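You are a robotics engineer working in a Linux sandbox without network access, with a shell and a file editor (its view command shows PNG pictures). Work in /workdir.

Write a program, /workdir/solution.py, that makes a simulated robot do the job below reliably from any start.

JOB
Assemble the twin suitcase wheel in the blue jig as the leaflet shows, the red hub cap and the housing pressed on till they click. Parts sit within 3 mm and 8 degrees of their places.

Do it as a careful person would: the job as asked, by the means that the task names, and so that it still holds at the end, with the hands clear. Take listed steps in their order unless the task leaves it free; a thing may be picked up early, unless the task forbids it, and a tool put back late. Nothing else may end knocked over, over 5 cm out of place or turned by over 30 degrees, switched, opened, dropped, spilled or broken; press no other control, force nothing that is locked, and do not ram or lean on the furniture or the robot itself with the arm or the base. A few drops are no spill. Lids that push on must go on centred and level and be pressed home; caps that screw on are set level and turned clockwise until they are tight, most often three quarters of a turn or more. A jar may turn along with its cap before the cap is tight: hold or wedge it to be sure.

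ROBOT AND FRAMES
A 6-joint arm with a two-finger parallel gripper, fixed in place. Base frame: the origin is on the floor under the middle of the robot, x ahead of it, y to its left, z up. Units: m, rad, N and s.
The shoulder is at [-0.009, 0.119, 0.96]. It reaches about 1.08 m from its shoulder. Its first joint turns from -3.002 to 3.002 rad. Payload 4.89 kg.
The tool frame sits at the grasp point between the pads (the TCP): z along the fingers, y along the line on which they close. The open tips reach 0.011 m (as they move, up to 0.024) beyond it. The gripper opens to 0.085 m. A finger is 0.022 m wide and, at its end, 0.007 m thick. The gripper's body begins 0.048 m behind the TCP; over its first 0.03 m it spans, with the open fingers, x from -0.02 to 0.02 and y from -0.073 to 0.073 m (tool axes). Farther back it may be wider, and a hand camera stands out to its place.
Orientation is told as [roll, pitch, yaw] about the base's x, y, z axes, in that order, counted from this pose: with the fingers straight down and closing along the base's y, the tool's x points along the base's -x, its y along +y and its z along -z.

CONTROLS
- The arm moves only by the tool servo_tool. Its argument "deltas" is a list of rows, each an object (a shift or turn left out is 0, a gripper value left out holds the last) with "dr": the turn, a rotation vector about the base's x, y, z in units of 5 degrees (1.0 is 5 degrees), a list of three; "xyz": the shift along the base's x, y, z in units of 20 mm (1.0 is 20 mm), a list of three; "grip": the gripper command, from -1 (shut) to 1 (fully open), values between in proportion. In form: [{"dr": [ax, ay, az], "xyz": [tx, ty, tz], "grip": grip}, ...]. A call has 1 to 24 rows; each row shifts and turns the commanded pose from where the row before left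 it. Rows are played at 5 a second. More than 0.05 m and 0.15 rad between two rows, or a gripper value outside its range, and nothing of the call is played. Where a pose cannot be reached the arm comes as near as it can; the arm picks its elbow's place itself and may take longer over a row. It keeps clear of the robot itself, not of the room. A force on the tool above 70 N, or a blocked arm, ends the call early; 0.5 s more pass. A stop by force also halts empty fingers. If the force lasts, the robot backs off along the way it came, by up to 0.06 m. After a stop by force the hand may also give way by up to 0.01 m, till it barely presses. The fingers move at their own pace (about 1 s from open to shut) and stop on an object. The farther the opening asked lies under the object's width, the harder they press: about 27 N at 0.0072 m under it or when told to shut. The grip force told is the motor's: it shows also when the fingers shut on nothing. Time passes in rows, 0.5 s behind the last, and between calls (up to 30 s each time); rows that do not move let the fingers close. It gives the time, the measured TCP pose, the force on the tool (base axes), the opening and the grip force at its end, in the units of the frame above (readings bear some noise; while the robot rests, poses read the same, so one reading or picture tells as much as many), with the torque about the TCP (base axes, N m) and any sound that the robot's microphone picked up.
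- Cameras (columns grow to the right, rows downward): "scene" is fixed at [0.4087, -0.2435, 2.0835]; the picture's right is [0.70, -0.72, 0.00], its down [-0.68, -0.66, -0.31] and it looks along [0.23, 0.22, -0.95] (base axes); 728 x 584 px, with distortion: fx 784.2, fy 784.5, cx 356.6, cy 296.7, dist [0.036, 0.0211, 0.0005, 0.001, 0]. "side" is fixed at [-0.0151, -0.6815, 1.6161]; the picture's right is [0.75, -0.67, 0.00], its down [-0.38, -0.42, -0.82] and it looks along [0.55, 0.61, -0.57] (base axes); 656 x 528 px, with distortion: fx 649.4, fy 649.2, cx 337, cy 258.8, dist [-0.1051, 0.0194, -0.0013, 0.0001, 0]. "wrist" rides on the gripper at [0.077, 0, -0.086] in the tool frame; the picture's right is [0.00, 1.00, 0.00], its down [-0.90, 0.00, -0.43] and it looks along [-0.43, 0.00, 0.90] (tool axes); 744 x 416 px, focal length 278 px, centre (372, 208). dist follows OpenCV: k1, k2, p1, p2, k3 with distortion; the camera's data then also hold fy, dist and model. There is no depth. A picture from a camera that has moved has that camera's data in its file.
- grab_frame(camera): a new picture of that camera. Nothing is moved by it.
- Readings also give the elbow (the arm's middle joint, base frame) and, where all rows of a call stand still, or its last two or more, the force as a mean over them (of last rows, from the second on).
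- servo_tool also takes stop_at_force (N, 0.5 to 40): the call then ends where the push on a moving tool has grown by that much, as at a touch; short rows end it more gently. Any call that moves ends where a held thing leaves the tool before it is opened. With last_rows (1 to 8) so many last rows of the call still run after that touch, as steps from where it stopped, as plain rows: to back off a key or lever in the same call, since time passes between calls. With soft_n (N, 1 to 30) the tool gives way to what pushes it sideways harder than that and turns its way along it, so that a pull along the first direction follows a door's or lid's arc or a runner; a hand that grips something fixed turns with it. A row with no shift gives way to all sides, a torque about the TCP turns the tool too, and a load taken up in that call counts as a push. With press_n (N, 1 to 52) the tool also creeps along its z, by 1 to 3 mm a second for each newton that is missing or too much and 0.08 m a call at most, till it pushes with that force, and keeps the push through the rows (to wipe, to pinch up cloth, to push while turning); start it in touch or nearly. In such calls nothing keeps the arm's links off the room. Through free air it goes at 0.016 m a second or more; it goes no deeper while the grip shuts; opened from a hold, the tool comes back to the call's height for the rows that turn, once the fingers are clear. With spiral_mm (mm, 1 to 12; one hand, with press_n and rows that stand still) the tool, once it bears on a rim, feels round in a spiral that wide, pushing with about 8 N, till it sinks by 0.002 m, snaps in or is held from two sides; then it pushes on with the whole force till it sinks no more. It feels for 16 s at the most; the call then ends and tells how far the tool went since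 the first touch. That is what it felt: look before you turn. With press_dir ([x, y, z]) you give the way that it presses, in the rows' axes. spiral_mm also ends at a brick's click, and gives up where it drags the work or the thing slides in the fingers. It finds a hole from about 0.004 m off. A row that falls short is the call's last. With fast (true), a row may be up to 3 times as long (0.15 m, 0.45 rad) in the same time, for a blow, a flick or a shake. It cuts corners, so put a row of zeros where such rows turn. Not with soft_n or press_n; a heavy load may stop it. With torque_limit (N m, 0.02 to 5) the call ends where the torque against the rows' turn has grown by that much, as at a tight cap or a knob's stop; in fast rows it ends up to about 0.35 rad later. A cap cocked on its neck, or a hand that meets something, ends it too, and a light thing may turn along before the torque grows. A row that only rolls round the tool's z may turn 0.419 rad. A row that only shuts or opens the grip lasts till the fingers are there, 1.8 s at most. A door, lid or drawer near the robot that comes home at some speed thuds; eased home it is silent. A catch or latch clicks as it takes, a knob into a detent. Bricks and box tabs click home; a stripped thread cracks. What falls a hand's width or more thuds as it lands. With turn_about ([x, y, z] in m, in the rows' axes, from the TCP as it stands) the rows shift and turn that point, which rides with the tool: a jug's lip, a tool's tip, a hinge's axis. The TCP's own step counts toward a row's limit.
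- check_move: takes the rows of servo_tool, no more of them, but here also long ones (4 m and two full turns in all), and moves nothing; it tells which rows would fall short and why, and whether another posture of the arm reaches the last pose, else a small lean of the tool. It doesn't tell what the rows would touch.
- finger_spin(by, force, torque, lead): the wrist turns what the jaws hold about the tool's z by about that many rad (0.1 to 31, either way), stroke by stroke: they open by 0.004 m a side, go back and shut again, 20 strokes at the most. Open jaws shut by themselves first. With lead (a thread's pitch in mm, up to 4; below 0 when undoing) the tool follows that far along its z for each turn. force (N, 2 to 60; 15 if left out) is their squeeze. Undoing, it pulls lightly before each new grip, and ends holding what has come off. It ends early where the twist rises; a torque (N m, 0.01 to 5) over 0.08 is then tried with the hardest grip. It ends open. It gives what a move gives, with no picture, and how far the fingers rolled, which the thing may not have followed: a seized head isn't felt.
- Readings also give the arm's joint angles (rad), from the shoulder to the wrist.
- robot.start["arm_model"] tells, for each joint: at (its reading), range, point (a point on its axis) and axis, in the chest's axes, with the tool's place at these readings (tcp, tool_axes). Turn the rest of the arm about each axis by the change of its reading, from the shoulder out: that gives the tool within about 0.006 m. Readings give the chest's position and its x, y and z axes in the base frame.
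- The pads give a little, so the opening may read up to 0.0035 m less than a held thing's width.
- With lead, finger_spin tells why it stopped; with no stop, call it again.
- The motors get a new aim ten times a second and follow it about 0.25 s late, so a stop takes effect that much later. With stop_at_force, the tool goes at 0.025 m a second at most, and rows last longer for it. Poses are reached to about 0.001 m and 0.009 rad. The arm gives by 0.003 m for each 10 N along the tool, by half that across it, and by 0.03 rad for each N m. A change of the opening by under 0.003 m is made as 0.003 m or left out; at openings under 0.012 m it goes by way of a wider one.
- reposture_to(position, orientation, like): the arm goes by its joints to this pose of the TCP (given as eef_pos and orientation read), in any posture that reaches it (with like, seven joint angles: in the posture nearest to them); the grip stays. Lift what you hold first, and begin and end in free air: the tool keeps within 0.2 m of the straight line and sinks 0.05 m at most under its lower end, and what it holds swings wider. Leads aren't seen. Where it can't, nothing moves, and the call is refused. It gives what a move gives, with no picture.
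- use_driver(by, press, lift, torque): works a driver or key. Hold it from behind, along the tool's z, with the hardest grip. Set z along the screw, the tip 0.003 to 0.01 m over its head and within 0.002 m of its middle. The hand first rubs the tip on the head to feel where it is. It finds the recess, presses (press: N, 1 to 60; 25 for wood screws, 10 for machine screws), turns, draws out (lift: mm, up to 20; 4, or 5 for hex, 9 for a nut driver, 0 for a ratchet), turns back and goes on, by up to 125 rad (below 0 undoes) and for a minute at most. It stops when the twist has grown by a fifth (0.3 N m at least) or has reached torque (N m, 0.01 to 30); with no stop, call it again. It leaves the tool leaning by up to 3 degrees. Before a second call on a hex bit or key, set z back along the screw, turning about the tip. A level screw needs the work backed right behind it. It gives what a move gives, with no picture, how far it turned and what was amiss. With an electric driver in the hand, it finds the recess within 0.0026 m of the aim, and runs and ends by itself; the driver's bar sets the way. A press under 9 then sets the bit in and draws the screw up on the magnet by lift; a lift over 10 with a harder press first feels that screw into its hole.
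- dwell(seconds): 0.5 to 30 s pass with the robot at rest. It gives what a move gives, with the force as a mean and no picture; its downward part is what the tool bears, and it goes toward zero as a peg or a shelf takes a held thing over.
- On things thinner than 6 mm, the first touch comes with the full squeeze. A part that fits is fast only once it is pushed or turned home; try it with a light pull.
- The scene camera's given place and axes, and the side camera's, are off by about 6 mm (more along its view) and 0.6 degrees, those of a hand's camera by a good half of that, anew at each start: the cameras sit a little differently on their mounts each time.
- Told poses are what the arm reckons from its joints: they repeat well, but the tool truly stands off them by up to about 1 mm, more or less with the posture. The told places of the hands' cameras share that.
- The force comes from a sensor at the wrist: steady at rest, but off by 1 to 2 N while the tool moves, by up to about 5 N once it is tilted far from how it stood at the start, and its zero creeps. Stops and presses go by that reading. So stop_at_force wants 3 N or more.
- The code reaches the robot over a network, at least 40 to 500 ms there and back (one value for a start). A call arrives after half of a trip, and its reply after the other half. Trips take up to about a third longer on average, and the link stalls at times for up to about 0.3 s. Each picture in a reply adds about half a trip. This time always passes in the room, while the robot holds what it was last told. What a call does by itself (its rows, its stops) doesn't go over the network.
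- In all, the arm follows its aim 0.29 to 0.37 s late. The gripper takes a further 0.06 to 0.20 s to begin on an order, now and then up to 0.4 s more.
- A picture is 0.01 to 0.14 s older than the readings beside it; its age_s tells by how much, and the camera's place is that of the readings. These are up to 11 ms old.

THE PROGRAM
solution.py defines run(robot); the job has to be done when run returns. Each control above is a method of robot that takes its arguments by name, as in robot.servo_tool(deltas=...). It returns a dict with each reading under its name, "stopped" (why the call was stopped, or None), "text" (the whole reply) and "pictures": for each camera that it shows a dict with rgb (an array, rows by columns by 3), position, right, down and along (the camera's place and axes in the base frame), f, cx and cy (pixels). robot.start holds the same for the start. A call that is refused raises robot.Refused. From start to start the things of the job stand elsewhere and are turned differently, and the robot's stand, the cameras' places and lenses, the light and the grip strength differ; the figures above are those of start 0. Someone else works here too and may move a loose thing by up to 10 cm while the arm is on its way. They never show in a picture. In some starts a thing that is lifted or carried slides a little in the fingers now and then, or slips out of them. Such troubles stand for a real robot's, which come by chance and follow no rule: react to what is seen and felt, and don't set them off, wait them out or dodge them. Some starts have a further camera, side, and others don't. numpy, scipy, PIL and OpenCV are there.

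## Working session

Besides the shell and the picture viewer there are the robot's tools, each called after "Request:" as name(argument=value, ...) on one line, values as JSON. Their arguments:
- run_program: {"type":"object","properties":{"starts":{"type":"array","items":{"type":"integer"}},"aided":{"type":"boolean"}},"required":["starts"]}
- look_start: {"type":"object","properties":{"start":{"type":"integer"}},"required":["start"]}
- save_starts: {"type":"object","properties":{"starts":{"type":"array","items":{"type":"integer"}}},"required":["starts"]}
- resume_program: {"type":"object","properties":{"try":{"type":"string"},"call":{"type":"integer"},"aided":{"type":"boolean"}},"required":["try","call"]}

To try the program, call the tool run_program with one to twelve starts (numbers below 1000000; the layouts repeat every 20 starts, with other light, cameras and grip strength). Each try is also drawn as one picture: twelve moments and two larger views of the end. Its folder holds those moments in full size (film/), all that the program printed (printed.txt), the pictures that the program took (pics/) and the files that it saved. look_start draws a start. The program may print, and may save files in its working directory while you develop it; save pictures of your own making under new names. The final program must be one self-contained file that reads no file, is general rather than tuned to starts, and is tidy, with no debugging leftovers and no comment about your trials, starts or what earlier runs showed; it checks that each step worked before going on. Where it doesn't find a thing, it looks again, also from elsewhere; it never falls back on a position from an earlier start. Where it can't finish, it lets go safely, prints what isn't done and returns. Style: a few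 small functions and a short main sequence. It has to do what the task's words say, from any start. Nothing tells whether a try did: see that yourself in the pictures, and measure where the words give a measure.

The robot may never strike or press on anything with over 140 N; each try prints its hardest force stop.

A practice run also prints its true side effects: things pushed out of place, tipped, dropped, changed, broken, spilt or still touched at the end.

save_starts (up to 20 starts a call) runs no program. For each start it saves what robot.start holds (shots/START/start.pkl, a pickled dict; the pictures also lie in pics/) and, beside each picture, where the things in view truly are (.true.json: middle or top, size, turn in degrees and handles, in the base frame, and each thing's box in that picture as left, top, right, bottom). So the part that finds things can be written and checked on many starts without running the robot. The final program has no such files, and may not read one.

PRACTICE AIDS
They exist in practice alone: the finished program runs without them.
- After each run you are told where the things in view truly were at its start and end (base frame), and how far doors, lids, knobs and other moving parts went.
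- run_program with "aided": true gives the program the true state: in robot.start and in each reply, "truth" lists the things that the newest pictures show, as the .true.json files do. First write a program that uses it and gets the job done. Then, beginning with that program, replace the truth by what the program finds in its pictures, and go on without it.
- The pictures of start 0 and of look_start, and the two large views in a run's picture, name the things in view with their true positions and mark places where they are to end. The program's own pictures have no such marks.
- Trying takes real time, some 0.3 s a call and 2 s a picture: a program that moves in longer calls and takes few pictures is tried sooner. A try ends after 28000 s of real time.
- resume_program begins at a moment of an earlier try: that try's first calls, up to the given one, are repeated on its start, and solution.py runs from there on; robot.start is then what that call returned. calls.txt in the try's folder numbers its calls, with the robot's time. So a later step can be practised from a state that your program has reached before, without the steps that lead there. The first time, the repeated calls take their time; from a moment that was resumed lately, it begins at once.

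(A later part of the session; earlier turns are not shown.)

```bash
cd /workdir && cat dev/debug.py; echo ------; cat dev/exp_rec.py; echo ------; cat dev/build.sh dev/sum.sh dev/rec.sh dev/log.sh; echo -----; cat dev/show.py dev/ov.py; ls runs | tail -8; df -h . | tail -1
```

```text
# ======== debug wrapper
import pickle, sys, time
np.set_printoptions(precision=1, suppress=True, linewidth=200)
import builtins
def print(*a, **k):
    with open('log.txt', 'a') as f: builtins.print(*a, file=f)
    if str(a[0]).startswith(('Not done', 'Trying')): builtins.print(*[str(x)[:110] for x in a])
_n = [0]; _truth = [None]; _calls = [0]
_SKIP = ('time_s','eef_pos','orientation','ft_force','ft_torque','gripper_width','grasp_force','joint angles','elbow','chest position','chest axes',"joints allow a turn about the tool's z of")
_ask = Arm.ask
def _who():
    f = sys._getframe(2)
    while f.f_code.co_name in ('servo', 'move', 'grip', 'settle', 'rise', 'travel', 'picture', '_dask'): f = f.f_back
    return f.f_code.co_name
def _dask(self, control, **a):
    r = _ask(self, control, **a); _calls[0] += 1
    if control == 'grab_frame':
        _truth[0] = r.get('truth'); return r
    self.reading = r
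    extra = [l.replace('the force on the tool changed by as much as was asked', 'FS').split('; the commanded')[0][:150] for l in r['text'].split('\n') if l.split(':')[0] not in _SKIP and not l.startswith('mean force')]
    if control != 'dwell' or extra:
        opts = {k: v for k, v in a.items() if k not in ('deltas', 'press_dir')}
        if 'deltas' in a and 'grip' in a['deltas'][0]: opts['grip'] = round((a['deltas'][0]['grip'] + 1) * 42.5)
        print(f"  {'mv' if not (opts or extra) else 'do'} #{_calls[0]} {_who()} {opts or ''} t={r['time_s']} p={self.tool[:3,3]} a={angles_of(self.tool)} F={r['ft_force']} w={self.width:.1f}", extra or '')
    return r
Arm.ask = _dask
_View = View.__init__
def _dview(self, picture, tool, width, table, mount, blockers=()):
    _View(self, picture, tool, width, table, mount, blockers); _n[0] += 1; self.n = _n[0]; self.truth = _truth[0]
    picture = dict(picture, rgb=cv2.imencode('.png', picture['rgb'])[1])
    pickle.dump((picture, tool, width, table, mount, [(_name(s), T) for s, T in blockers], _truth[0]), open(f'v{self.n:03d}.pkl', 'wb'))
View.__init__ = _dview
def _name(shape): return [t.name for t in (JIG, PIN, WHEEL, FORK, CAP, BEARING, HOUSING) if t.shape is shape][0]
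_TN = {'wheel': 'suitcase wheel', 'fork': 'wheel fork', 'housing': 'wheel housing'}
_C = {'axle pin': (0, 0, 26), 'hub cap': (0, 0, 5.5), 'fork': (8, -26.5, 0), 'housing': (0, -15.5, 0)}
def _desc(name, T, v):
    c = apply(T, _C.get(name, (0, 0, 0)))
    tr = sorted([t for t in v.truth or [] if t['name'] == _TN.get(name, name)], key=lambda t: norm(np.array(t['centre']) * 1000 - c))
    return f"c={c} ypr={angles_of(T @ DOWN).round()} " + (f"err={c - np.array(tr[0]['centre']) * 1000} tilt={tr[0]['tilt']}" if tr else '')
_fit = fit
_fits = []; _qs = {}
def _keep(*row): _fits.append(row); pickle.dump(_fits, open('fits.pkl', 'wb'))
def fit(views, shape, guess, frame, freedom, *a, **k):
    f = _fit(views, shape, guess, frame, freedom, *a, **k); name = _name(shape); v = views[-1]; who = sys._getframe(1).f_code.co_name
    if who == 'fits_near':
        _qs[tuple(f.pose[:2, 3].round(6))] = f.quality; return f
    d = inv(frame) @ f.pose @ inv(guess) @ frame
    print(f"FIT {who} v{v.n} {name} q={f.quality:.2f} moved={d[:3,3]}{turn_of(d)} {_desc(name, f.pose, v)}")
    _keep(who, v.n, name, f.pose, f.quality)
    return f
_measure = measure
def measure(bench, views, thing, near):
    t0 = time.time(); _qs.clear(); T = _measure(bench, views, thing, near); v = views[-1]
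    if T is None: print(f'MEAS v{v.n} {thing.name} none near {near} best q={max(_qs.values(), default=0):.2f}')
    else:
        q = _qs[tuple(T[:2, 3].round(6))]
        print(f'MEAS v{v.n} {thing.name} q={q:.2f} {_desc(thing.name, T, v)} low={lowest(T, thing.shape.corners) - bench.z:.1f} {time.time() - t0:.0f}s')
        for v in views: _keep('measure', v.n, thing.name, T, q)
    return T
_plan = plan_grasp
def plan_grasp(bench, thing, T, views):
    t0 = time.time(); g = _plan(bench, thing, T, views); d = way_down(g)
    print('PLAN', angles_of(g.tool).round(), 'w', g.width, 'cost %.2f' % grasp_cost(bench, g, views), 'final' if g.final else f'down {d[0]:.2f} {angles_of(d[1]).round()} off {g.cost:.2f}', f'{time.time() - t0:.0f}s')
    return g
_release = release
def release(bench):
    who = sys._getframe(1)
    if who.f_code.co_name == 'put_on':
        L = who.f_locals; print('short %.1f' % ((L['seat'] - bench.arm.tool @ L['held'])[:3, 3] @ L['way']))
    _release(bench)
------

def _drop(bench, step, rng):
    arm = bench.arm; seat, way = step.seat(bench.jig); z = lift(bench)
    goal = pose(-(step.depth + 6) * way) @ seat @ inv(bench.load.held); goal[2, 3] = z
    f = rng.uniform(0.1, 0.9); a0, a1 = angles_of(arm.aim), angles_of(goal)
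    d = goal[:3, 3] - arm.aim[:3, 3]
    arm.move(pose(arm.aim[:3, 3] + f * d, *(a0 + f * (a1 - a0))) @ DOWN)
    u = d / norm(d) * rng.uniform(0, 0.8); w = bench.load.width + 6
    arm.servo([{'xyz': u.tolist(), 'grip': w / 42.5 - 1}] * 3); arm.aim = arm.tool
    arm.ask('dwell', seconds=1); bench.load = None

def run(robot):
    rng = np.random.default_rng(int(robot.start['pictures']['wrist']['rgb'].sum()) % 99973)
    bench = Bench(Arm(robot)); find_jig(bench)
    for step in [STEPS[i] for i in ORDER]:
        thing = step.thing; left = DROPS; fails = 0; print('=====', thing.name)
        while fails < 5:
            try:
                fetch(bench, thing)
                if left < DROPS: print('RESULT', thing.name, 'recovered, fails', fails)
                if not left:
                    lay_down(bench); bench.overviews.clear(); break
                lift(bench); in_hand(bench)
                _drop(bench, step, rng); left -= 1; fails = 0; print('DROP', thing.name)
                let_go(bench); bench.overviews.clear()
            except Trouble as t:
                print('trouble:', t); fails += 1 + 5 * isinstance(t, Missing)
                let_go(bench); bench.overviews.clear()
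        else: print('RESULT', thing.name, 'FAILED')
ORDER, DROPS = (0, 1, 2, 4, 5, 6), 1
------
cd /workdir; if [ "$1" = final ]; then cat dev/vision.py dev/robot.py > solution.py; else cat dev/vision.py dev/robot.py dev/debug.py "$@" > solution.py; fi; python -c "import solution"
for d in "$@"; do echo "== $d: short $(grep "^short" $d/log.txt | tr '\n' ' ' | sed 's/short //g')| q $(grep "^MEAS" $d/log.txt | sed 's/.*none.*/none/; s/.* q=0\([0-9.]*\).*/\1/' | tr '\n' ' ')| on $(grep "FIT is_on" $d/log.txt | sed 's/.* q=0*\([0-9.]*\).*/\1/' | tr '\n' ' ')| snap $(grep 'snap' $d/log.txt | sed "s/ *do #[0-9]* \([a-z_]*\) {'[a-z_]*': \([^}]*\)}.*/\1:\2/" | tr '\n' ' ')| $(tail -5 $d/log.txt | grep -o '^Done\|^Not done')"; grep "left the tool\|thud\|Traceback\|out of reach\|blocked" $d/log.txt | sed 's/ F=.*w=/ w=/' | cut -c1-170; done
# condensed recovery log: only what follows a DROP
for d in "$@"; do echo "== $d"; awk '/^DROP/{p=1} /^=====/{p=0} p||/^trouble|^RESULT|^Trying|left the tool/' $d/log.txt | grep "^MEAS\|^PLAN\|^trouble\|^Trying\|^RESULT\|^DROP\|left the tool" | sed 's/ c=\[/ [/; s/  */ /g; s/\[ /[/g; s/\. / /g; s/\.\]/]/g; s/ F=.*w=/ w=/; s/ [0-9]*s$//' | cut -c1-150; done
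sed -e "s/stopped: the force on the tool changed by as much[^]]*/FS/" $1/log.txt | grep -v "^  mv" | cut -c1-${2:-220}
-----
"""show.py THING hw hh sc run:n ... : crops round the true place with the best fits of measure-like search"""
import sys; sys.path.insert(0,'/workdir/dev')
from ov import *
np.set_printoptions(precision=1,suppress=True,linewidth=200)
TN={'wheel':'suitcase wheel','fork':'wheel fork','housing':'wheel housing'}
th=TH[sys.argv[1]]; hw,hh,sc=map(int,sys.argv[2:5]); cols=[]
for spec in sys.argv[5:]:
    r,n=spec.split(':'); n=int(n); run=sorted(glob.glob(f'/workdir/runs/*{r}'))[-1]; vs=[load(run,n-1),load(run,n)]
    z=[T for s,T in vs[0].blockers if s is JIG.shape][0][2,3]
    ts=[np.array(t['centre'])*1000 for t in vs[1].truth or [] if t['name']==TN.get(th.name,th.name)] or [np.r_[vs[1].tool[:2,3]+(20,0),z]]
    c=min(ts,key=lambda c:norm(c[:2]-vs[1].tool[:2,3]))
    res=sorted([(tr*f.evidence*np.mean([v.shows(rest.colour,apply(f.pose,rest.spots)) for v in vs])**.5,f.quality,f.pose) for rest,tr,f in fits_near(vs,th,z,c)],key=lambda r:-r[0])
    print(spec,[(round(e),round(float(q),2),angles_of(T@DOWN).round().tolist()) for e,q,T in res[:4]])
    for v in vs: cols.append(np.vstack([crop(v,it,v.project([c])[0],hw,hh,sc) for it in ([],[(th.shape,res[0][2])] if res else [])]))
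cv2.imwrite('/workdir/view/a.png',np.hstack(cols))
"""ov.py RUN n[,n..] [half_w half_h scale cx cy] : crops with the fits drawn on a copy below"""
import sys, pickle, cv2, numpy as np, glob
sys.path.insert(0,'/workdir/dev')
from vision import *
import vision
TH={t.name:t for t in vars(vision).values() if isinstance(t,Thing)}
def load(run,n):
    pic,tool,w,table,mount,bl,truth=pickle.load(open(f'{run}/v{n:03d}.pkl','rb'))
    if pic['rgb'].ndim<3: pic['rgb']=cv2.imdecode(pic['rgb'],1)
    v=View(pic,tool,w,table,mount,[(TH[k].shape,T) for k,T in bl]); v.truth=truth; v.width=w; v.n=n; return v
def crop(v,items,c,hw,hh,sc):
    im=cv2.resize(np.ascontiguousarray(v.rgb[...,::-1]),None,fx=sc,fy=sc,interpolation=cv2.INTER_CUBIC)
    for k,(sh,T) in enumerate(items):
        for u,w in (v.edges(sh,T)[1]+0.5)*sc-0.5: cv2.circle(im,(int(round(u)),int(round(w))),0 if sc<4 else 1,[(0,255,0),(255,0,255),(0,255,255)][k%3],-1)
    im=np.pad(im,((hh*sc,)*2,(hw*sc,)*2,(0,0))); u,w=int(c[0]*sc),int(c[1]*sc)
    return im[w:w+2*hh*sc,u:u+2*hw*sc][::-1,::-1].copy()
if __name__=='__main__':
    cols=[]; hw,hh,sc=map(int,sys.argv[2:5]) if len(sys.argv)>2 else (70,60,3)
    for spec in sys.argv[1].split(','):
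        r,n=spec.split(':'); n=int(n); run=sorted(glob.glob(f'/workdir/runs/*{r}'))[-1]; v=load(run,n)
        fits=[(TH[k].shape,T) for _,m,k,T,q in pickle.load(open(run+'/fits.pkl','rb')) if m==n]
        c=v.project(apply(fits[0][1],[fits[0][0].points.mean(0)]))[0] if fits else v.centre
        a=crop(v,[],c,hw,hh,sc); cv2.putText(a,spec,(3,14),0,0.5,(0,255,255),1)
        cols.append(np.vstack([a,crop(v,fits,c,hw,hh,sc)]) if fits or len(sys.argv)<6 else a)
    cv2.imwrite('/workdir/view/a.png',np.hstack(cols))
013_start69
013_start73
013_start75
013_start76
014_start100
014_start101
015_start102
015_start103
/dev/vda        252G  3.3G   78G   5% /
```

```bash
cd /workdir && sh dev/build.sh && wc -l solution.py
```

```text
1061 solution.py
```

Request:
run_program(starts=[104,105,106,107,108,109])

```text
start 104: the program ran to its end; ended at 443 s after 273 calls; force stops 0; side effects: none; picture: runs/016_start104/film.png
truly, at the start (base frame, m): axle pin middle [0.612, -0.022, 0.766], turned -154.0 degrees; suitcase wheel middle [0.83, -0.046, 0.746], turned -28.0 degrees; suitcase wheel middle [0.771, 0.193, 0.746], turned -134.0 degrees; wheel fork middle [0.774, -0.174, 0.768], turned 0.0 degrees; thrust bearing middle [0.692, -0.169, 0.763], turned 0.0 degrees; hub cap middle [0.835, 0.036, 0.746], turned 44.0 degrees; wheel housing middle [0.717, -0.264, 0.76], turned -16.0 degrees
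truly, at the end (base frame, m): axle pin middle [0.72, 0.011, 0.782], turned 116.0 degrees; suitcase wheel middle [0.719, 0.011, 0.794], turned -116.0 degrees; suitcase wheel middle [0.72, 0.01, 0.769], turned 135.0 degrees; wheel fork middle [0.728, -0.016, 0.781], turned 0.0 degrees; thrust bearing middle [0.731, -0.032, 0.781], turned 1.0 degrees; hub cap middle [0.72, 0.011, 0.807], turned -31.0 degrees; wheel housing middle [0.731, -0.053, 0.781], turned 1.0 degrees; fork rest middle [0.732, -0.169, 0.751], turned -90.0 degrees; leaflet middle [1.016, -0.066, 0.873], turned -90.0 degrees
truly, parts that move: white card box inner wall turns from 90 (shut) to 0 (open) degrees: -0 at the start, -0 to -0 on the way, -0 at the end; stapler arm turns from 0 (shut) to 9 (open) degrees: -0 at the start, -0 to -0 on the way, -0 at the end

start 105: the program ran to its end; ended at 428 s after 270 calls; force stops 0; side effects: none; picture: runs/016_start105/film.png
truly, at the start (base frame, m): axle pin middle [0.691, 0.291, 0.766], turned -128.0 degrees; suitcase wheel middle [0.565, 0.298, 0.746], turned -19.0 degrees; suitcase wheel middle [0.837, 0.225, 0.746], turned 158.0 degrees; wheel fork middle [0.765, -0.037, 0.768], turned 11.0 degrees; thrust bearing middle [0.684, -0.047, 0.763], turned 11.0 degrees; hub cap middle [0.772, 0.052, 0.746], turned 160.0 degrees; wheel housing middle [0.556, 0.098, 0.76], turned 28.0 degrees; roll of webbing middle [0.59, 0.605, 0.75], turned -90.0 degrees
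truly, at the end (base frame, m): axle pin middle [0.72, 0.16, 0.782], turned 142.0 degrees; suitcase wheel middle [0.72, 0.16, 0.794], turned -79.0 degrees; suitcase wheel middle [0.72, 0.16, 0.769], turned 68.0 degrees; wheel fork middle [0.728, 0.134, 0.781], turned 0.0 degrees; thrust bearing middle [0.731, 0.118, 0.781], turned 0.0 degrees; hub cap middle [0.72, 0.16, 0.807], turned 70.0 degrees; wheel housing middle [0.731, 0.097, 0.781], turned 0.0 degrees; fork rest middle [0.724, -0.04, 0.751], turned -79.0 degrees; leaflet middle [1.034, 0.222, 0.873], turned -82.0 degrees
truly, parts that move: stapler arm turns from 0 (shut) to 9 (open) degrees: -0 at the start, -0 to -0 on the way, -0 at the end

start 106: the program ran to its end; ended at 744 s after 458 calls; force stops 0; side effects: none; picture: runs/016_start106/film.png
truly, at the start (base frame, m): axle pin middle [0.684, 0.187, 0.766], turned 143.0 degrees; suitcase wheel middle [0.512, 0.131, 0.746], turned -83.0 degrees; suitcase wheel middle [0.761, 0.126, 0.746], turned -138.0 degrees; wheel fork middle [0.747, -0.187, 0.768], turned -27.0 degrees; thrust bearing middle [0.677, -0.146, 0.763], turned -27.0 degrees; hub cap middle [0.795, 0.27, 0.746], turned 134.0 degrees; wheel housing middle [0.554, -0.099, 0.76], turned 20.0 degrees; fork rest middle [0.713, -0.164, 0.751], turned -117.0 degrees
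truly, at the end (base frame, m): axle pin middle [0.67, 0.061, 0.782], turned 54.0 degrees; suitcase wheel middle [0.67, 0.061, 0.794], turned 151.0 degrees; suitcase wheel middle [0.67, 0.061, 0.769], turned 133.0 degrees; wheel fork middle [0.678, 0.034, 0.781], turned 0.0 degrees; thrust bearing middle [0.681, 0.018, 0.781], turned 0.0 degrees; hub cap middle [0.67, 0.061, 0.807], turned 44.0 degrees; wheel housing middle [0.681, -0.003, 0.781], turned 0.0 degrees; fork rest middle [0.713, -0.164, 0.751], turned -117.0 degrees; leaflet middle [0.975, 0.097, 0.873], turned -100.0 degrees
truly, parts that move: stapler arm turns from 0 (shut) to 9 (open) degrees: -0 at the start, -0 to -0 on the way, -0 at the end; white card box inner wall turns from 90 (shut) to 0 (open) degrees: -0 at the start, -0 to -0 on the way, -0 at the end; white card box wall top turns from 90 (shut) to 0 (open) degrees: -0 at the start, -0 to -0 on the way, -0 at the end; white card box right front ear turns from 90 (shut) to 0 (open) degrees: -0 at the start, -0 to -0 on the way, -0 at the end; white card box front wall turns from 90 (shut) to 0 (open) degrees: -0 at the start, -0 to -0 on the way, -0 at the end
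Trying again: stopped in row 6: the held thing left the tool; the commanded pose is now the measured one
Trying again: the hub cap has moved or was missed
Trying again: the housing did not click

start 107: the program ran to its end; ended at 533 s after 365 calls; force stops 0; side effects: none; picture: runs/016_start107/film.png
truly, at the start (base frame, m): axle pin middle [0.795, 0.031, 0.766], turned 110.0 degrees; suitcase wheel middle [0.751, 0.246, 0.746], turned -58.0 degrees; suitcase wheel middle [0.494, 0.107, 0.746], turned -10.0 degrees; wheel fork middle [0.735, -0.089, 0.768], turned -1.0 degrees; thrust bearing middle [0.654, -0.082, 0.763], turned -1.0 degrees; hub cap middle [0.6, -0.212, 0.746], turned 16.0 degrees; wheel housing middle [0.539, -0.117, 0.76], turned 2.0 degrees; fork rest middle [0.694, -0.083, 0.751], turned -91.0 degrees
truly, at the end (base frame, m): axle pin middle [0.67, 0.11, 0.782], turned 102.0 degrees; suitcase wheel middle [0.67, 0.11, 0.794], turned -148.0 degrees; suitcase wheel middle [0.67, 0.11, 0.769], turned -55.0 degrees; wheel fork middle [0.678, 0.084, 0.781], turned 0.0 degrees; thrust bearing middle [0.681, 0.068, 0.781], turned 0.0 degrees; hub cap middle [0.67, 0.11, 0.807], turned -60.0 degrees; wheel housing middle [0.681, 0.047, 0.781], turned 0.0 degrees; fork rest middle [0.694, -0.083, 0.751], turned -91.0 degrees; leaflet middle [0.967, 0.201, 0.873], turned -95.0 degrees
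truly, parts that move: stapler arm turns from 0 (shut) to 9 (open) degrees: -0 at the start, -0 to -0 on the way, -0 at the end
Trying again: the axle pin would not go on

start 108: the program ran to its end; ended at 444 s after 269 calls; force stops 0; side effects: none; picture: runs/016_start108/film.png
truly, at the start (base frame, m): axle pin middle [0.799, -0.059, 0.766], turned 102.0 degrees; suitcase wheel middle [0.667, 0.097, 0.746], turned 117.0 degrees; suitcase wheel middle [0.714, -0.14, 0.746], turned 142.0 degrees; wheel fork middle [0.784, -0.286, 0.768], turned -15.0 degrees; thrust bearing middle [0.706, -0.26, 0.763], turned -15.0 degrees; hub cap middle [0.488, -0.187, 0.746], turned -166.0 degrees; wheel housing middle [0.569, -0.107, 0.76], turned 28.0 degrees; fork rest middle [0.745, -0.271, 0.751], turned -105.0 degrees
truly, at the end (base frame, m): axle pin middle [0.67, -0.039, 0.782], turned -3.0 degrees; suitcase wheel middle [0.67, -0.039, 0.794], turned 27.0 degrees; suitcase wheel middle [0.67, -0.039, 0.769], turned 52.0 degrees; wheel fork middle [0.678, -0.066, 0.781], turned 0.0 degrees; thrust bearing middle [0.681, -0.081, 0.781], turned 0.0 degrees; hub cap middle [0.67, -0.039, 0.807], turned 152.0 degrees; wheel housing middle [0.681, -0.103, 0.781], turned 0.0 degrees; fork rest middle [0.745, -0.271, 0.751], turned -105.0 degrees; leaflet middle [0.952, -0.001, 0.873], turned -91.0 degrees
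truly, parts that move: stapler arm turns from 0 (shut) to 9 (open) degrees: -0 at the start, -0 to -0 on the way, -0 at the end; white card box inner wall turns from 90 (shut) to 0 (open) degrees: -0 at the start, -0 to -0 on the way, -0 at the end

start 109: the program ran to its end; ended at 492 s after 271 calls; force stops 0; side effects: none; picture: runs/016_start109/film.png
truly, at the start (base frame, m): axle pin middle [0.541, 0.076, 0.766], turned 102.0 degrees; suitcase wheel middle [0.68, 0.184, 0.746], turned -57.0 degrees; suitcase wheel middle [0.522, 0.136, 0.746], turned 93.0 degrees; wheel fork middle [0.771, -0.173, 0.768], turned -17.0 degrees; thrust bearing middle [0.695, -0.144, 0.763], turned -17.0 degrees; hub cap middle [0.589, 0.022, 0.746], turned 105.0 degrees; wheel housing middle [0.542, -0.103, 0.76], turned -32.0 degrees; roll of webbing middle [0.54, 0.505, 0.75], turned -90.0 degrees
truly, at the end (base frame, m): axle pin middle [0.67, 0.06, 0.782], turned 12.0 degrees; suitcase wheel middle [0.67, 0.06, 0.794], turned -146.0 degrees; suitcase wheel middle [0.67, 0.06, 0.769], turned -27.0 degrees; wheel fork middle [0.678, 0.034, 0.781], turned 0.0 degrees; thrust bearing middle [0.681, 0.018, 0.781], turned 0.0 degrees; hub cap middle [0.67, 0.06, 0.807], turned 7.0 degrees; wheel housing middle [0.681, -0.003, 0.781], turned 0.0 degrees; fork rest middle [0.733, -0.156, 0.751], turned -107.0 degrees; leaflet middle [0.993, 0.051, 0.873], turned -88.0 degrees
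```

```bash
cd /workdir && sh dev/sum.sh runs/016_*; echo; sh dev/log.sh runs/016_start106 200 | awk '/MEAS.*housing/{p=1} p' | head -80
```

```text
== runs/016_start104: short 1.6 0.3 0.1 0.4 1.1 0.2 1.0 | q .77 .74 .63 .83 MEAS v36 hub cap q=1.00 c=[835.3  36.6 747.2] ypr=[ 0. -0.  0.]  low=0.5 3s .81 .69 | on .83 .86 .60 .72 1.00 .89 .59 | snap press:27 put_on:6 | Done
== runs/016_start105: short -0.1 0.4 0.3 0.2 0.6 -0.6 0.9 | q .75 .84 .64 .90 .99 .80 .69 | on .82 .85 .59 .69 .99 .88 .65 | snap press:27 put_on:6 | Done
== runs/016_start106: short 0.1 -0.4 0.2 -0.1 1.1 -0.6 9.2 -0.1 | q .87 .98 .96 .72 .95 .99 .98 .86 .79 .78 | on .90 .93 .24 .23 .19 .21 .12 .20 .91 .78 .75 .86 .64 .66 .45 .49 .66 .33 .99 .92 .49 .59 .12 .30 .32 .33 .18 .19 .80 | snap press:15 put_on:6 | Done
  do #93 put_on  t=143.8 p=[661.1  64.9 848.2] a=[-87.5   0.1  -0.3] w=17.1 ['stopped in row 6: the held thing left the tool']
Trying again: stopped in row 6: the held thing left the tool; the commanded pose is now the measured one
== runs/016_start107: short -0.0 0.4 0.2 0.2 1.2 0.8 0.5 | q .78 .72 .89 .66 .87 MEAS v53 hub cap q=1.00 c=[ 599.6 -211.   747. ] ypr=[-0. -0.  0.]  low=0.3 3s .87 .72 | on .29 .33 .29 .24 .35 .38 .86 .87 .61 .70 .98 .88 .63 | snap press:15 put_on:6 | Done
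== runs/016_start108: short 0.1 0.0 -0.1 0.4 3.0 -0.5 -0.1 | q .91 .99 .78 .99 .98 .88 .85 | on .96 .91 .73 .88 1.00 .93 .82 | snap press:15 put_on:6 | Done
== runs/016_start109: short 0.0 0.2 -1.0 0.6 3.6 -0.6 0.5 | q .86 .93 .72 .96 .99 .85 .83 | on .89 .92 .72 .83 1.00 .93 .87 | snap press:27 put_on:6 | Done

MEAS v71 housing q=0.79 c=[554.7 -98.5 760.4] ypr=[19. -0.  0.]  low=0.1 6s
PLAN [-71.   0.   0.] w 45 cost 0.25 final 0s
  do #332 pick {'grip': 59} t=556.5 p=[554.  -97.  858.9] a=[-70.5   0.1  -0. ] F=[-0.2, 0.0, -0.5] w=59.1 
FIT pick v72 housing q=0.86 moved=[ 0.1  0.5 -0. ][-0. -0.  0.] c=[554.6 -98.  760.3] ypr=[19. -0.  0.] 
  do #336 pick {'stop_at_force': 6} t=562.0 p=[553.8 -96.5 774.6] a=[-70.5  -0.2  -0.1] F=[0.2, 0.0, -0.1] w=59.1 
  do #337 pick {'grip': 0} t=564.3 p=[553.8 -96.5 774.7] a=[-70.5  -0.2   0. ] F=[0.2, 0.0, 0.2] w=44.7 
FIT in_hand v73 housing q=0.72 moved=[ 0.2  0.2 -0. ][-0.  -0.   0.1] c=[554.6 -98.6 845.5] ypr=[19. -0. -0.] 
FIT in_hand v73 housing q=0.48 moved=[ 1.8  0.2 -4.5][0.1 0.4 0. ] c=[554.1 -97.1 850. ] ypr=[19.  0.  0.] 
FIT in_hand v74 housing q=0.23 moved=[ 0.2  0.9 -0. ][0. 0. 0.] c=[681.3 -24.2 782. ] ypr=[-0. -0.  0.] 
FIT in_hand v74 housing q=0.23 moved=[ 9.  -0.4 -6.9][-0.   5.5 -0. ] c=[680.  -15.1 788.7] ypr=[-0. -0.  6.] 
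  do #350 put_on {'stop_at_force': 6} t=581.0 p=[680.9 -11.7 796.1] a=[-90.   -0.2   0.2] F=[0.8, 0.1, 2.3] w=43.5 ['stopped in row 9: FS']
FIT in_hand v75 housing q=0.20 moved=[ 1.   0.6 -0. ][ 0.   0.  -0.5] c=[681.1 -22.7 781.9] ypr=[ 0. -0. -0.] 
FIT in_hand v75 housing q=0.30 moved=[3.  1.1 0. ][0.1 7.6 0.6] c=[681.6 -20.4 781.6] ypr=[-1. -0.  7.] 
  do #358 put_on {'stop_at_force': 6} t=590.2 p=[680.9 -16.4 796.2] a=[-90.5  -0.3   0.2] F=[-0.5, 0.2, 0.3] w=43.5 ['stopped in row 7: FS']
FIT in_hand v76 housing q=0.22 moved=[0.7 0.6 0. ][ 0.  0. -0.] c=[681.8 -24.5 781.9] ypr=[-0. -0. -0.] 
FIT in_hand v76 housing q=0.30 moved=[2.  0.7 1.3][0.  9.7 0.7] c=[681.9 -22.8 780.5] ypr=[-1. -0.  9.] 
  do #366 put_on {'stop_at_force': 6} t=599.4 p=[681.1 -13.4 796.2] a=[-90.5  -0.1   0.2] F=[0.2, 0.2, 0.2] w=43.5 ['stopped in row 8: FS']
FIT in_hand v77 housing q=0.25 moved=[ 0.2 -0.2 -0. ][ 0.   0.  -0.4] c=[681.2 -25.5 782. ] ypr=[ 0. -0. -0.] 
FIT in_hand v77 housing q=0.31 moved=[1.3 0.1 1.3][0.1 9.2 0.2] c=[681.5 -24.1 780.7] ypr=[-0. -0.  9.] 
  do #373 put_on {'stop_at_force': 6} t=608.1 p=[677.7 -11.4 796.2] a=[-91.   -0.4   0.2] F=[0.4, -0.5, 2.9] w=43.5 ['stopped in row 10: FS']
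FIT in_hand v78 housing q=0.24 moved=[-0.1 -0.2 -0. ][ 0.   0.  -0.5] c=[681.6 -24.5 781.8] ypr=[ 0. -0.  0.] 
FIT in_hand v78 housing q=0.29 moved=[0.8 0.  1.8][0.1 8.8 0.1] c=[681.8 -23.3 780. ] ypr=[-0. -0.  9.] 
  do #381 put_on {'stop_at_force': 6} t=616.7 p=[679.1 -24.1 795.7] a=[-91.5  -0.2   0.2] F=[0.0, 0.4, 0.8] w=43.5 ['stopped in row 3: FS']
FIT in_hand v79 housing q=0.25 moved=[ 0.   0.1 -0. ][ 0.   0.  -0.3] c=[681.8 -25.4 781.5] ypr=[ 0. -0. -0.] 
FIT in_hand v79 housing q=0.28 moved=[0.4 0.5 1.7][ 0.1 10.5  0.5] c=[682.2 -24.7 779.8] ypr=[-1. -0. 10.] 
  do #386 put_on {'stop_at_force': 6} t=623.0 p=[679.9 -11.1 796.5] a=[-91.5  -0.3   0.2] F=[0.3, -1.7, -0.6] w=43.5 ['stopped in row 10: FS']
short 9.2
  do #387 release {'grip': 59} t=624.8 p=[680.  -11.1 796.5] a=[-91.5  -0.3   0.2] F=[0.3, -0.4, -0.2] w=59.1 
  do #389 press_home {'grip': 0} t=628.2 p=[679.5 -10.7 850.1] a=[-91.6  -0.3   0.2] F=[0.1, 0.2, -0.8] w=0.0 
  do #396 press_home {'stop_at_force': 4} t=636.5 p=[681.2 -45.1 801.9] a=[-90.2  10.2  -0.1] F=[0.1, 0.1, 2.8] w=0.0 ['stopped in row 3: FS']
  do #397 press {'press_n': 15} t=638.9 p=[681.8 -35.8 803.8] a=[-89.8   9.5   0.1] F=[-1.2, -9.0, 8.8] w=0.0 
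  do #398 press {'press_n': 27} t=641.3 p=[681.8 -16.6 805. ] a=[-89.8   9.2   0.1] F=[-0.5, -11.3, 10.6] w=0.0 
  do #399 press {'press_n': 38} t=643.8 p=[682.4 -14.9 805.6] a=[-90.2   8.1   0.4] F=[0.6, -36.9, 8.9] w=0.0 
  do #400 press {'press_n': 50} t=646.2 p=[682.    0.3 808.3] a=[-90.5   7.2   0.1] F=[-0.9, -48.1, 13.9] w=0.0 
Trying again: the housing did not click
  do #403 look_from {'grip': 85} t=652.4 p=[680.8  -4.3 884.5] a=[-90.  10.   0.] F=[-0.4, -0.1, -1.2] w=85.2 
FIT is_on v80 thrust bearing q=0.49 moved=[-0.1 -0.6 -1. ][ 2.  -0.  -0.3] c=[681.1  18.  780.2] ypr=[-0. -0.  2.] 
FIT is_on v80 thrust bearing q=0.59 moved=[-0.2  0.4 -2.1][-1.5 -0.  -2. ] c=[680.9  14.1 779.2] ypr=[-2. -0. -1.] 
FIT is_on v81 housing q=0.12 moved=[-0.3  0.2 -0.2][ 0.4  0.3 -1. ] c=[680.6  -1.7 780.9] ypr=[-1.  0.  0.] 
FIT is_on v81 housing q=0.30 moved=[-0.1 -2.  -0.2][-0.4 -0.3  0.3] c=[681.2  -8.8 781.1] ypr=[ 0. -0. -0.] 
FIT is_on v82 housing q=0.32 moved=[1.4 2.  0.5][-1.3 -0.7  0.1] c=[682.6   0.1 782.1] ypr=[ 0. -1. -1.] 
FIT is_on v82 housing q=0.33 moved=[-2.1 -0.   0.3][-0.1 -0.2 -2.3] c=[678.2  -6.8 781.5] ypr=[-2. -0. -0.] 
FIT is_on v83 housing q=0.18 moved=[ 0.4  1.2 -0.9][-0.8 -0.2  2.8] c=[682.4  -0.6 780.5] ypr=[ 3. -0. -1.] 
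FIT is_on v83 housing q=0.19 moved=[ 0.7  1.1 -0.7][-1.6 -0.6  0.1] c=[681.9  -5.8 781. ] ypr=[ 0. -1. -2.] 
MEAS v89 housing q=0.78 c=[679.3 -20.7 760.3] ypr=[ 0. -0.  0.]  low=0.1 6s
PLAN [-90.   0.   0.] w 45 cost 0.44 final 0s
  do #435 pick {'grip': 59} t=710.1 p=[678.6 -19.6 858.6] a=[-90.1  -0.    0. ] F=[-0.3, 0.2, -0.4] w=59.1 
FIT pick v90 housing q=0.95 moved=[ 0.2 -0.5 -0.5][ 0. -0. -0.] c=[679.5 -21.2 759.8] ypr=[ 0. -0.  0.] 
  do #439 pick {'stop_at_force': 6} t=715.6 p=[679.6 -19.  774.3] a=[-90.1  -0.    0. ] F=[0.4, 0.4, 0.3] w=59.1 
  do #440 pick {'grip': 0} t=717.9 p=[679.7 -19.  774.3] a=[-90.1  -0.1  -0. ] F=[0.2, 0.3, 0.3] w=45.3 
FIT in_hand v91 housing q=0.67 moved=[ 0.8 -0.2  0. ][-0.  -0.   0.4] c=[679.4 -20.4 845.5] ypr=[-0. -0. -0.] 
FIT in_hand v91 housing q=0.80 moved=[ 1.2 -0.2 -0.4][-0.1 -2.1  0.2] c=[679.5 -20.  846. ] ypr=[-0. -0. -2.] 
FIT in_hand v92 housing q=0.82 moved=[-0.2  0.2 -0. ][-0. -0.  0.] c=[681.4 -24.8 781. ] ypr=[-0. -0. -0.] 
FIT in_hand v92 housing q=0.82 moved=[-0.1  0.2 -0.1][-0.  -0.1  0.1] c=[681.4 -24.7 781.1] ypr=[-0. -0. -0.] 
  do #450 put_on {'stop_at_force': 6} t=731.8 p=[681.2  -1.5 794.9] a=[-90.1   1.9  -0.4] F=[0.5, -1.3, -0.7] w=45.3 ['heard: snap', 'stopped in row 13: FS']
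short -0.1
  do #451 release {'grip': 59} t=733.0 p=[681.2  -1.3 794.9] a=[-90.1   2.   -0.4] F=[0.2, -0.3, -0.2] w=59.7 
  do #453 look_from {'grip': 85} t=736.0 p=[681.2  -1.4 845.6] a=[-90.    2.2   0. ] F=[0.0, 0.3, -0.7] w=85.2 
FIT is_on v93 housing q=0.80 moved=[-0.6 -0.2  0.4][0.5 0.1 0.1] c=[680.6  -2.  781.5] ypr=[0. 0. 1.] 
Done: all parts are on, and the hub cap and the housing clicked.
```

```bash
cd /workdir && sh dev/log.sh runs/016_start107 200 | head -70
```

```text
FIT find_jig v10 jig q=0.79 moved=[1.6 1.7 1.2][0.  0.1 0.3] c=[669.6 110.7 741.2] ypr=[0. 0. 0.] 
MEAS v12 axle pin q=0.78 c=[794.5  32.  767.6] ypr=[-0.  0.  0.]  low=0.4 1s
PLAN [-0.  0.  0.] w 8 cost 0.14 final 0s
  do #49 pick {'grip': 22} t=69.9 p=[794.3  31.8 878.8] a=[ 0.2 -0.2  0.2] F=[-0.2, 0.3, -0.4] w=21.6 
FIT pick v13 axle pin q=0.76 moved=[-0.   0.4  0.5][ 0. -0.  0.] c=[794.1  32.  768.1] ypr=[90. -0.  0.] 
  do #55 pick {'stop_at_force': 6} t=76.9 p=[794.6  32.  793.8] a=[-0.3  0.4  0.3] F=[0.4, 0.4, -0.4] w=21.6 
  do #56 pick {'grip': 0} t=78.2 p=[794.5  32.  793.7] a=[-0.3  0.4  0.3] F=[0.2, 0.3, -0.2] w=8.0 
FIT in_hand v14 axle pin q=0.69 moved=[-0.   0.2  0. ][-0. -0. -0.] c=[794.   32.4 852.1] ypr=[90. -0. -0.] 
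FIT in_hand v14 axle pin q=0.81 moved=[-1.   0.1  1.4][-0.1  0.  -0. ] c=[794.9  32.3 850.7] ypr=[90. -0.  0.] 
FIT in_hand v15 axle pin q=0.60 moved=[ 0.  -0.7 -0. ][-0.   0.   0.1] c=[669.1 111.1 794.1] ypr=[0. 0. 0.] 
FIT in_hand v15 axle pin q=0.79 moved=[ 3.  -0.6 -4. ][-0.  -1.3  0. ] c=[669.2 113.7 798.2] ypr=[ 0. -0. -1.] 
  do #66 put_on {'stop_at_force': 6} t=90.9 p=[670.2 108.9 813.7] a=[-89.9   1.8   0.2] F=[-0.3, 0.7, -0.3] w=8.0 ['stopped in row 5: FS']
FIT in_hand v16 axle pin q=0.83 moved=[ 0.2  0.  -0. ][0. 0. 0.] c=[669.8 110.2 794.3] ypr=[ 0. -0.  0.] 
FIT in_hand v16 axle pin q=0.82 moved=[ 1.1  0.1 -1.4][ 0.  -0.6  0. ] c=[669.9 111.  795.7] ypr=[ 0.  0. -1.] 
  do #71 put_on {'stop_at_force': 6} t=95.5 p=[670.1 108.9 813.3] a=[-89.8   1.9   0.1] F=[-0.7, 0.7, -0.4] w=8.0 ['stopped in row 5: FS']
FIT in_hand v17 axle pin q=0.82 moved=[-0.4  0.1 -0. ][-0.  0.  0.] c=[669.7 109.5 794.8] ypr=[-0.  0. -0.] 
FIT in_hand v17 axle pin q=0.77 moved=[ 0.6  0.1 -1.5][ 0.  -0.7  0. ] c=[669.7 110.4 796.3] ypr=[-0.  0. -1.] 
  do #76 put_on {'stop_at_force': 6} t=100.3 p=[670.7 108.8 814.3] a=[-90.3   1.4   0.1] F=[-0.5, 0.7, -0.2] w=8.0 ['stopped in row 5: FS']
FIT in_hand v18 axle pin q=0.81 moved=[ 0.2 -0.1 -0. ][0. 0. 0.] c=[670.3 110.8 793.9] ypr=[0. 0. 0.] 
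FIT in_hand v18 axle pin q=0.79 moved=[ 1.2 -0.1 -1.4][ 0.1 -0.5  0. ] c=[670.3 111.6 795.3] ypr=[ 0.  0. -0.] 
  do #84 put_on {'stop_at_force': 6} t=107.6 p=[669.  109.2 813.8] a=[-89.8   1.4   0. ] F=[0.1, 0.2, -1.3] w=8.0 ['stopped in row 6: FS']
FIT in_hand v19 axle pin q=0.75 moved=[-0.1  0.2 -0. ][-0.  0. -0.] c=[668.7 110.7 794. ] ypr=[1. 0. 0.] 
FIT in_hand v19 axle pin q=0.76 moved=[ 1.1  0.2 -1.7][-0.2 -0.4 -0.1] c=[668.8 111.8 795.6] ypr=[ 1. -0. -0.] 
  do #92 put_on {'stop_at_force': 6} t=114.8 p=[669.5 107.6 814.4] a=[-89.8   2.    0.1] F=[0.3, 1.3, -0.2] w=8.0 ['stopped in row 5: FS']
FIT in_hand v20 axle pin q=0.50 moved=[ 0.  -0.3 -0. ][0.  0.1 0.1] c=[668.9 110.6 793.6] ypr=[-0.  0. -0.] 
FIT in_hand v20 axle pin q=0.78 moved=[ 1.4 -0.3 -1.9][-0.1  0.7 -0. ] c=[669.  112.  795.5] ypr=[-0.  0.  0.] 
  do #98 put_on {'stop_at_force': 6} t=120.5 p=[670.  109.3 809.6] a=[-89.8   0.6   0. ] F=[0.4, 0.6, -0.2] w=8.0 ['stopped in row 7: FS']
Trying again: the axle pin would not go on
  do #104 lay_down {'stop_at_force': 4} t=133.9 p=[554.6 238.5 794.2] a=[70.2  1.  -0.1] F=[0.0, 0.3, -0.3] w=8.0 ['stopped in row 11: FS']
  do #105 release {'grip': 22} t=135.2 p=[554.6 238.5 794.2] a=[70.2  1.  -0.1] F=[-0.1, 0.2, -0.2] w=22.3 
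  do #108 look_from {'grip': 85} t=140.0 p=[554.6 238.4 891.2] a=[70.1  1.   0.2] F=[0.2, 0.4, -0.3] w=85.1 
FIT is_on v21 axle pin q=0.29 moved=[-1.2 -0.3 -0.1][ 0.2 -0.4  0. ] c=[668.3 110.3 783.1] ypr=[ 0. -0.  0.] 
FIT is_on v21 axle pin q=0.33 moved=[-1.3 -0.3 -1.9][ 0.2 -0.5  0. ] c=[668.1 110.3 783.3] ypr=[ 0. -0.  0.] 
FIT is_on v22 axle pin q=0.29 moved=[-1.1  1.4  1.2][-0.  -0.5  0. ] c=[668.3 112.1 784.4] ypr=[ 0. -0.  0.] 
FIT is_on v22 axle pin q=0.24 moved=[-1.1  1.7 -0.2][ 0.1  0.2 -0. ] c=[668.6 112.4 785. ] ypr=[0. 0. 0.] 
FIT is_on v23 axle pin q=0.35 moved=[-0.3 -0.1 -0.5][ 0.9 -0.9  0. ] c=[668.9 110.2 782.7] ypr=[ 0. -1.  1.] 
FIT is_on v23 axle pin q=0.38 moved=[-0.9 -1.4 -0.8][-0.9  0.1 -0. ] c=[668.8 109.7 784.4] ypr=[ 0.  0. -1.] 
MEAS v29 axle pin q=0.72 c=[553.5 237.1 767.4] ypr=[0. 0. 0.]  low=0.2 3s
PLAN [-15.   0.   0.] w 8 cost 0.14 final 0s
  do #138 pick {'grip': 22} t=186.2 p=[553.8 237.  879.1] a=[-14.9  -0.    0.1] F=[-0.3, 0.5, -1.0] w=22.3 
FIT pick v30 axle pin q=0.65 moved=[-0.3 -0.4 -0. ][-0. -0.  0.] c=[553.8 236.7 767.3] ypr=[75. -0. -0.] 
  do #142 pick {'stop_at_force': 6} t=191.3 p=[554.2 237.3 794.4] a=[-14.9  -0.    0.1] F=[-0.2, 0.8, -0.2] w=22.3 
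  do #143 pick {'grip': 0} t=192.8 p=[554.2 237.3 793.3] a=[-14.9  -0.    0.1] F=[-0.3, 0.2, -0.3] w=8.0 
FIT in_hand v31 axle pin q=0.69 moved=[-0.7  0.4  0. ][ 0. -0.  0.] c=[553.5 237.7 852.5] ypr=[75.  0. -0.] 
FIT in_hand v31 axle pin q=0.78 moved=[-0.9  0.5  0.2][ 0.1 -0.3 -0. ] c=[553.7 237.7 852.3] ypr=[75.  0. -0.] 
FIT in_hand v32 axle pin q=0.71 moved=[ 0.2 -0.5 -0. ][-0.  0. -0.] c=[669.2 111.4 794.8] ypr=[ 0.  0. -0.] 
FIT in_hand v32 axle pin q=0.76 moved=[ 2.3 -0.6 -2.9][-0.1 -1.4 -0. ] c=[669.1 113.2 797.6] ypr=[ 0. -0. -2.] 
  do #153 put_on {'stop_at_force': 6} t=205.8 p=[669.7 110.4 809.1] a=[-90.   -0.1   0.1] F=[0.0, 0.3, -0.3] w=8.0 ['stopped in row 8: FS']
short -0.0
  do #154 release {'grip': 22} t=207.3 p=[669.7 110.4 809.1] a=[-89.9  -0.1   0.1] F=[-0.1, 0.4, -0.3] w=21.6 
  do #156 look_from {'grip': 85} t=210.4 p=[669.5 110.4 846.2] a=[-90.   -0.1   0.1] F=[0.2, 0.3, -0.5] w=84.9 
FIT is_on v33 axle pin q=0.86 moved=[-0.8 -0.4  0.5][ 0.  -0.1  0. ] c=[668.8 110.3 783.7] ypr=[ 0. -0.  0.] 
MEAS v35 wheel q=0.89 c=[492.7 107.4 748.1] ypr=[ 0. -0. -0.]  low=0.9 5s
PLAN [-45.  -0.   0.] w 49.5 cost 0.22 final 0s
  do #168 pick {'grip': 64} t=232.1 p=[492.9 107.6 849.4] a=[-44.7   0.2  -0.1] F=[-0.4, 0.1, -0.3] w=63.9 
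FIT pick v36 wheel q=0.89 moved=[0.1 0.1 0.1][-0.  0.  0.] c=[492.7 107.5 748.3] ypr=[45.  0. -0.] 
  do #172 pick {'stop_at_force': 6} t=237.3 p=[492.9 107.5 765. ] a=[-45.2  -0.2   0.2] F=[-0.1, 0.4, -0.4] w=63.9 
  do #173 pick {'grip': 0} t=239.4 p=[492.8 107.  765.2] a=[-45.2  -0.1   0.2] F=[-0.3, 0.4, -0.2] w=49.9 
FIT in_hand v37 wheel q=0.84 moved=[0.1 0.4 0. ][0. 0. 0.] c=[492.3 107.3 832.3] ypr=[45.  0.  0.] 
FIT in_hand v37 wheel q=0.79 moved=[-0.1  0.4  0.3][ 0.1  0.1 -0. ] c=[492.4 107.2 832. ] ypr=[45.  0.  0.] 
FIT in_hand v38 wheel q=0.72 moved=[-0.3 -0.5  0. ][ 0.  0. -0.] c=[668.8 110.2 821.6] ypr=[0. 0. 0.] 
FIT in_hand v38 wheel q=0.55 moved=[-0.8 -0.6  1.7][ 0.   1.7 -0.1] c=[668.7 109.8 819.9] ypr=[0. 0. 2.] 
  do #183 put_on {'stop_at_force': 6} t=254.4 p=[669.3 110.8 791.1] a=[-89.8   0.1   0.1] F=[0.2, 0.6, -0.6] w=49.9 
  do #184 put_on {'stop_at_force': 6} t=255.9 p=[669.4 110.9 787.2] a=[-89.8   0.1   0.1] F=[-0.1, 0.7, -0.1] w=49.9 ['stopped in row 4: FS']
short 0.4
  do #185 release {'grip': 64} t=257.2 p=[669.4 110.9 787.2] a=[-89.8   0.1   0.1] F=[0.1, 0.7, -0.5] w=63.7 
  do #187 look_from {'grip': 85} t=259.9 p=[669.9 110.7 846.1] a=[-89.8   0.1   0.1] F=[-0.1, -0.1, -0.9] w=85.1 
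FIT is_on v39 wheel q=0.87 moved=[-1.8 -0.1  1.2][-0.2 -0.1  0. ] c=[667.9 110.6 770.9] ypr=[ 0. -0. -0.] 
MEAS v41 fork q=0.66 c=[734.2 -87.9 768.9] ypr=[-1.  0.  0.]  low=11.7 7s
PLAN [-91.   0.  -0.] w 32 cost 0.41 final 0s
```

```bash
cd /workdir && python dev/ov.py 106:73,106:74,106:75,106:79,106:92 80 75 2 && cat runs/016_start106/calls.txt | sed -n '336,352p' | cut -c1-200
```

```text
336 562.0 s servo_tool
337 564.3 s servo_tool
338 565.9 s servo_tool
339 567.7 s servo_tool
340 568.9 s dwell
341 569.0 s grab_frame
342 571.1 s servo_tool
343 572.9 s servo_tool
344 574.1 s dwell
345 574.2 s grab_frame
346 575.5 s servo_tool
347 576.5 s servo_tool
348 577.5 s servo_tool
349 578.5 s servo_tool
350 581.0 s servo_tool
351 582.4 s servo_tool
352 583.6 s dwell
```

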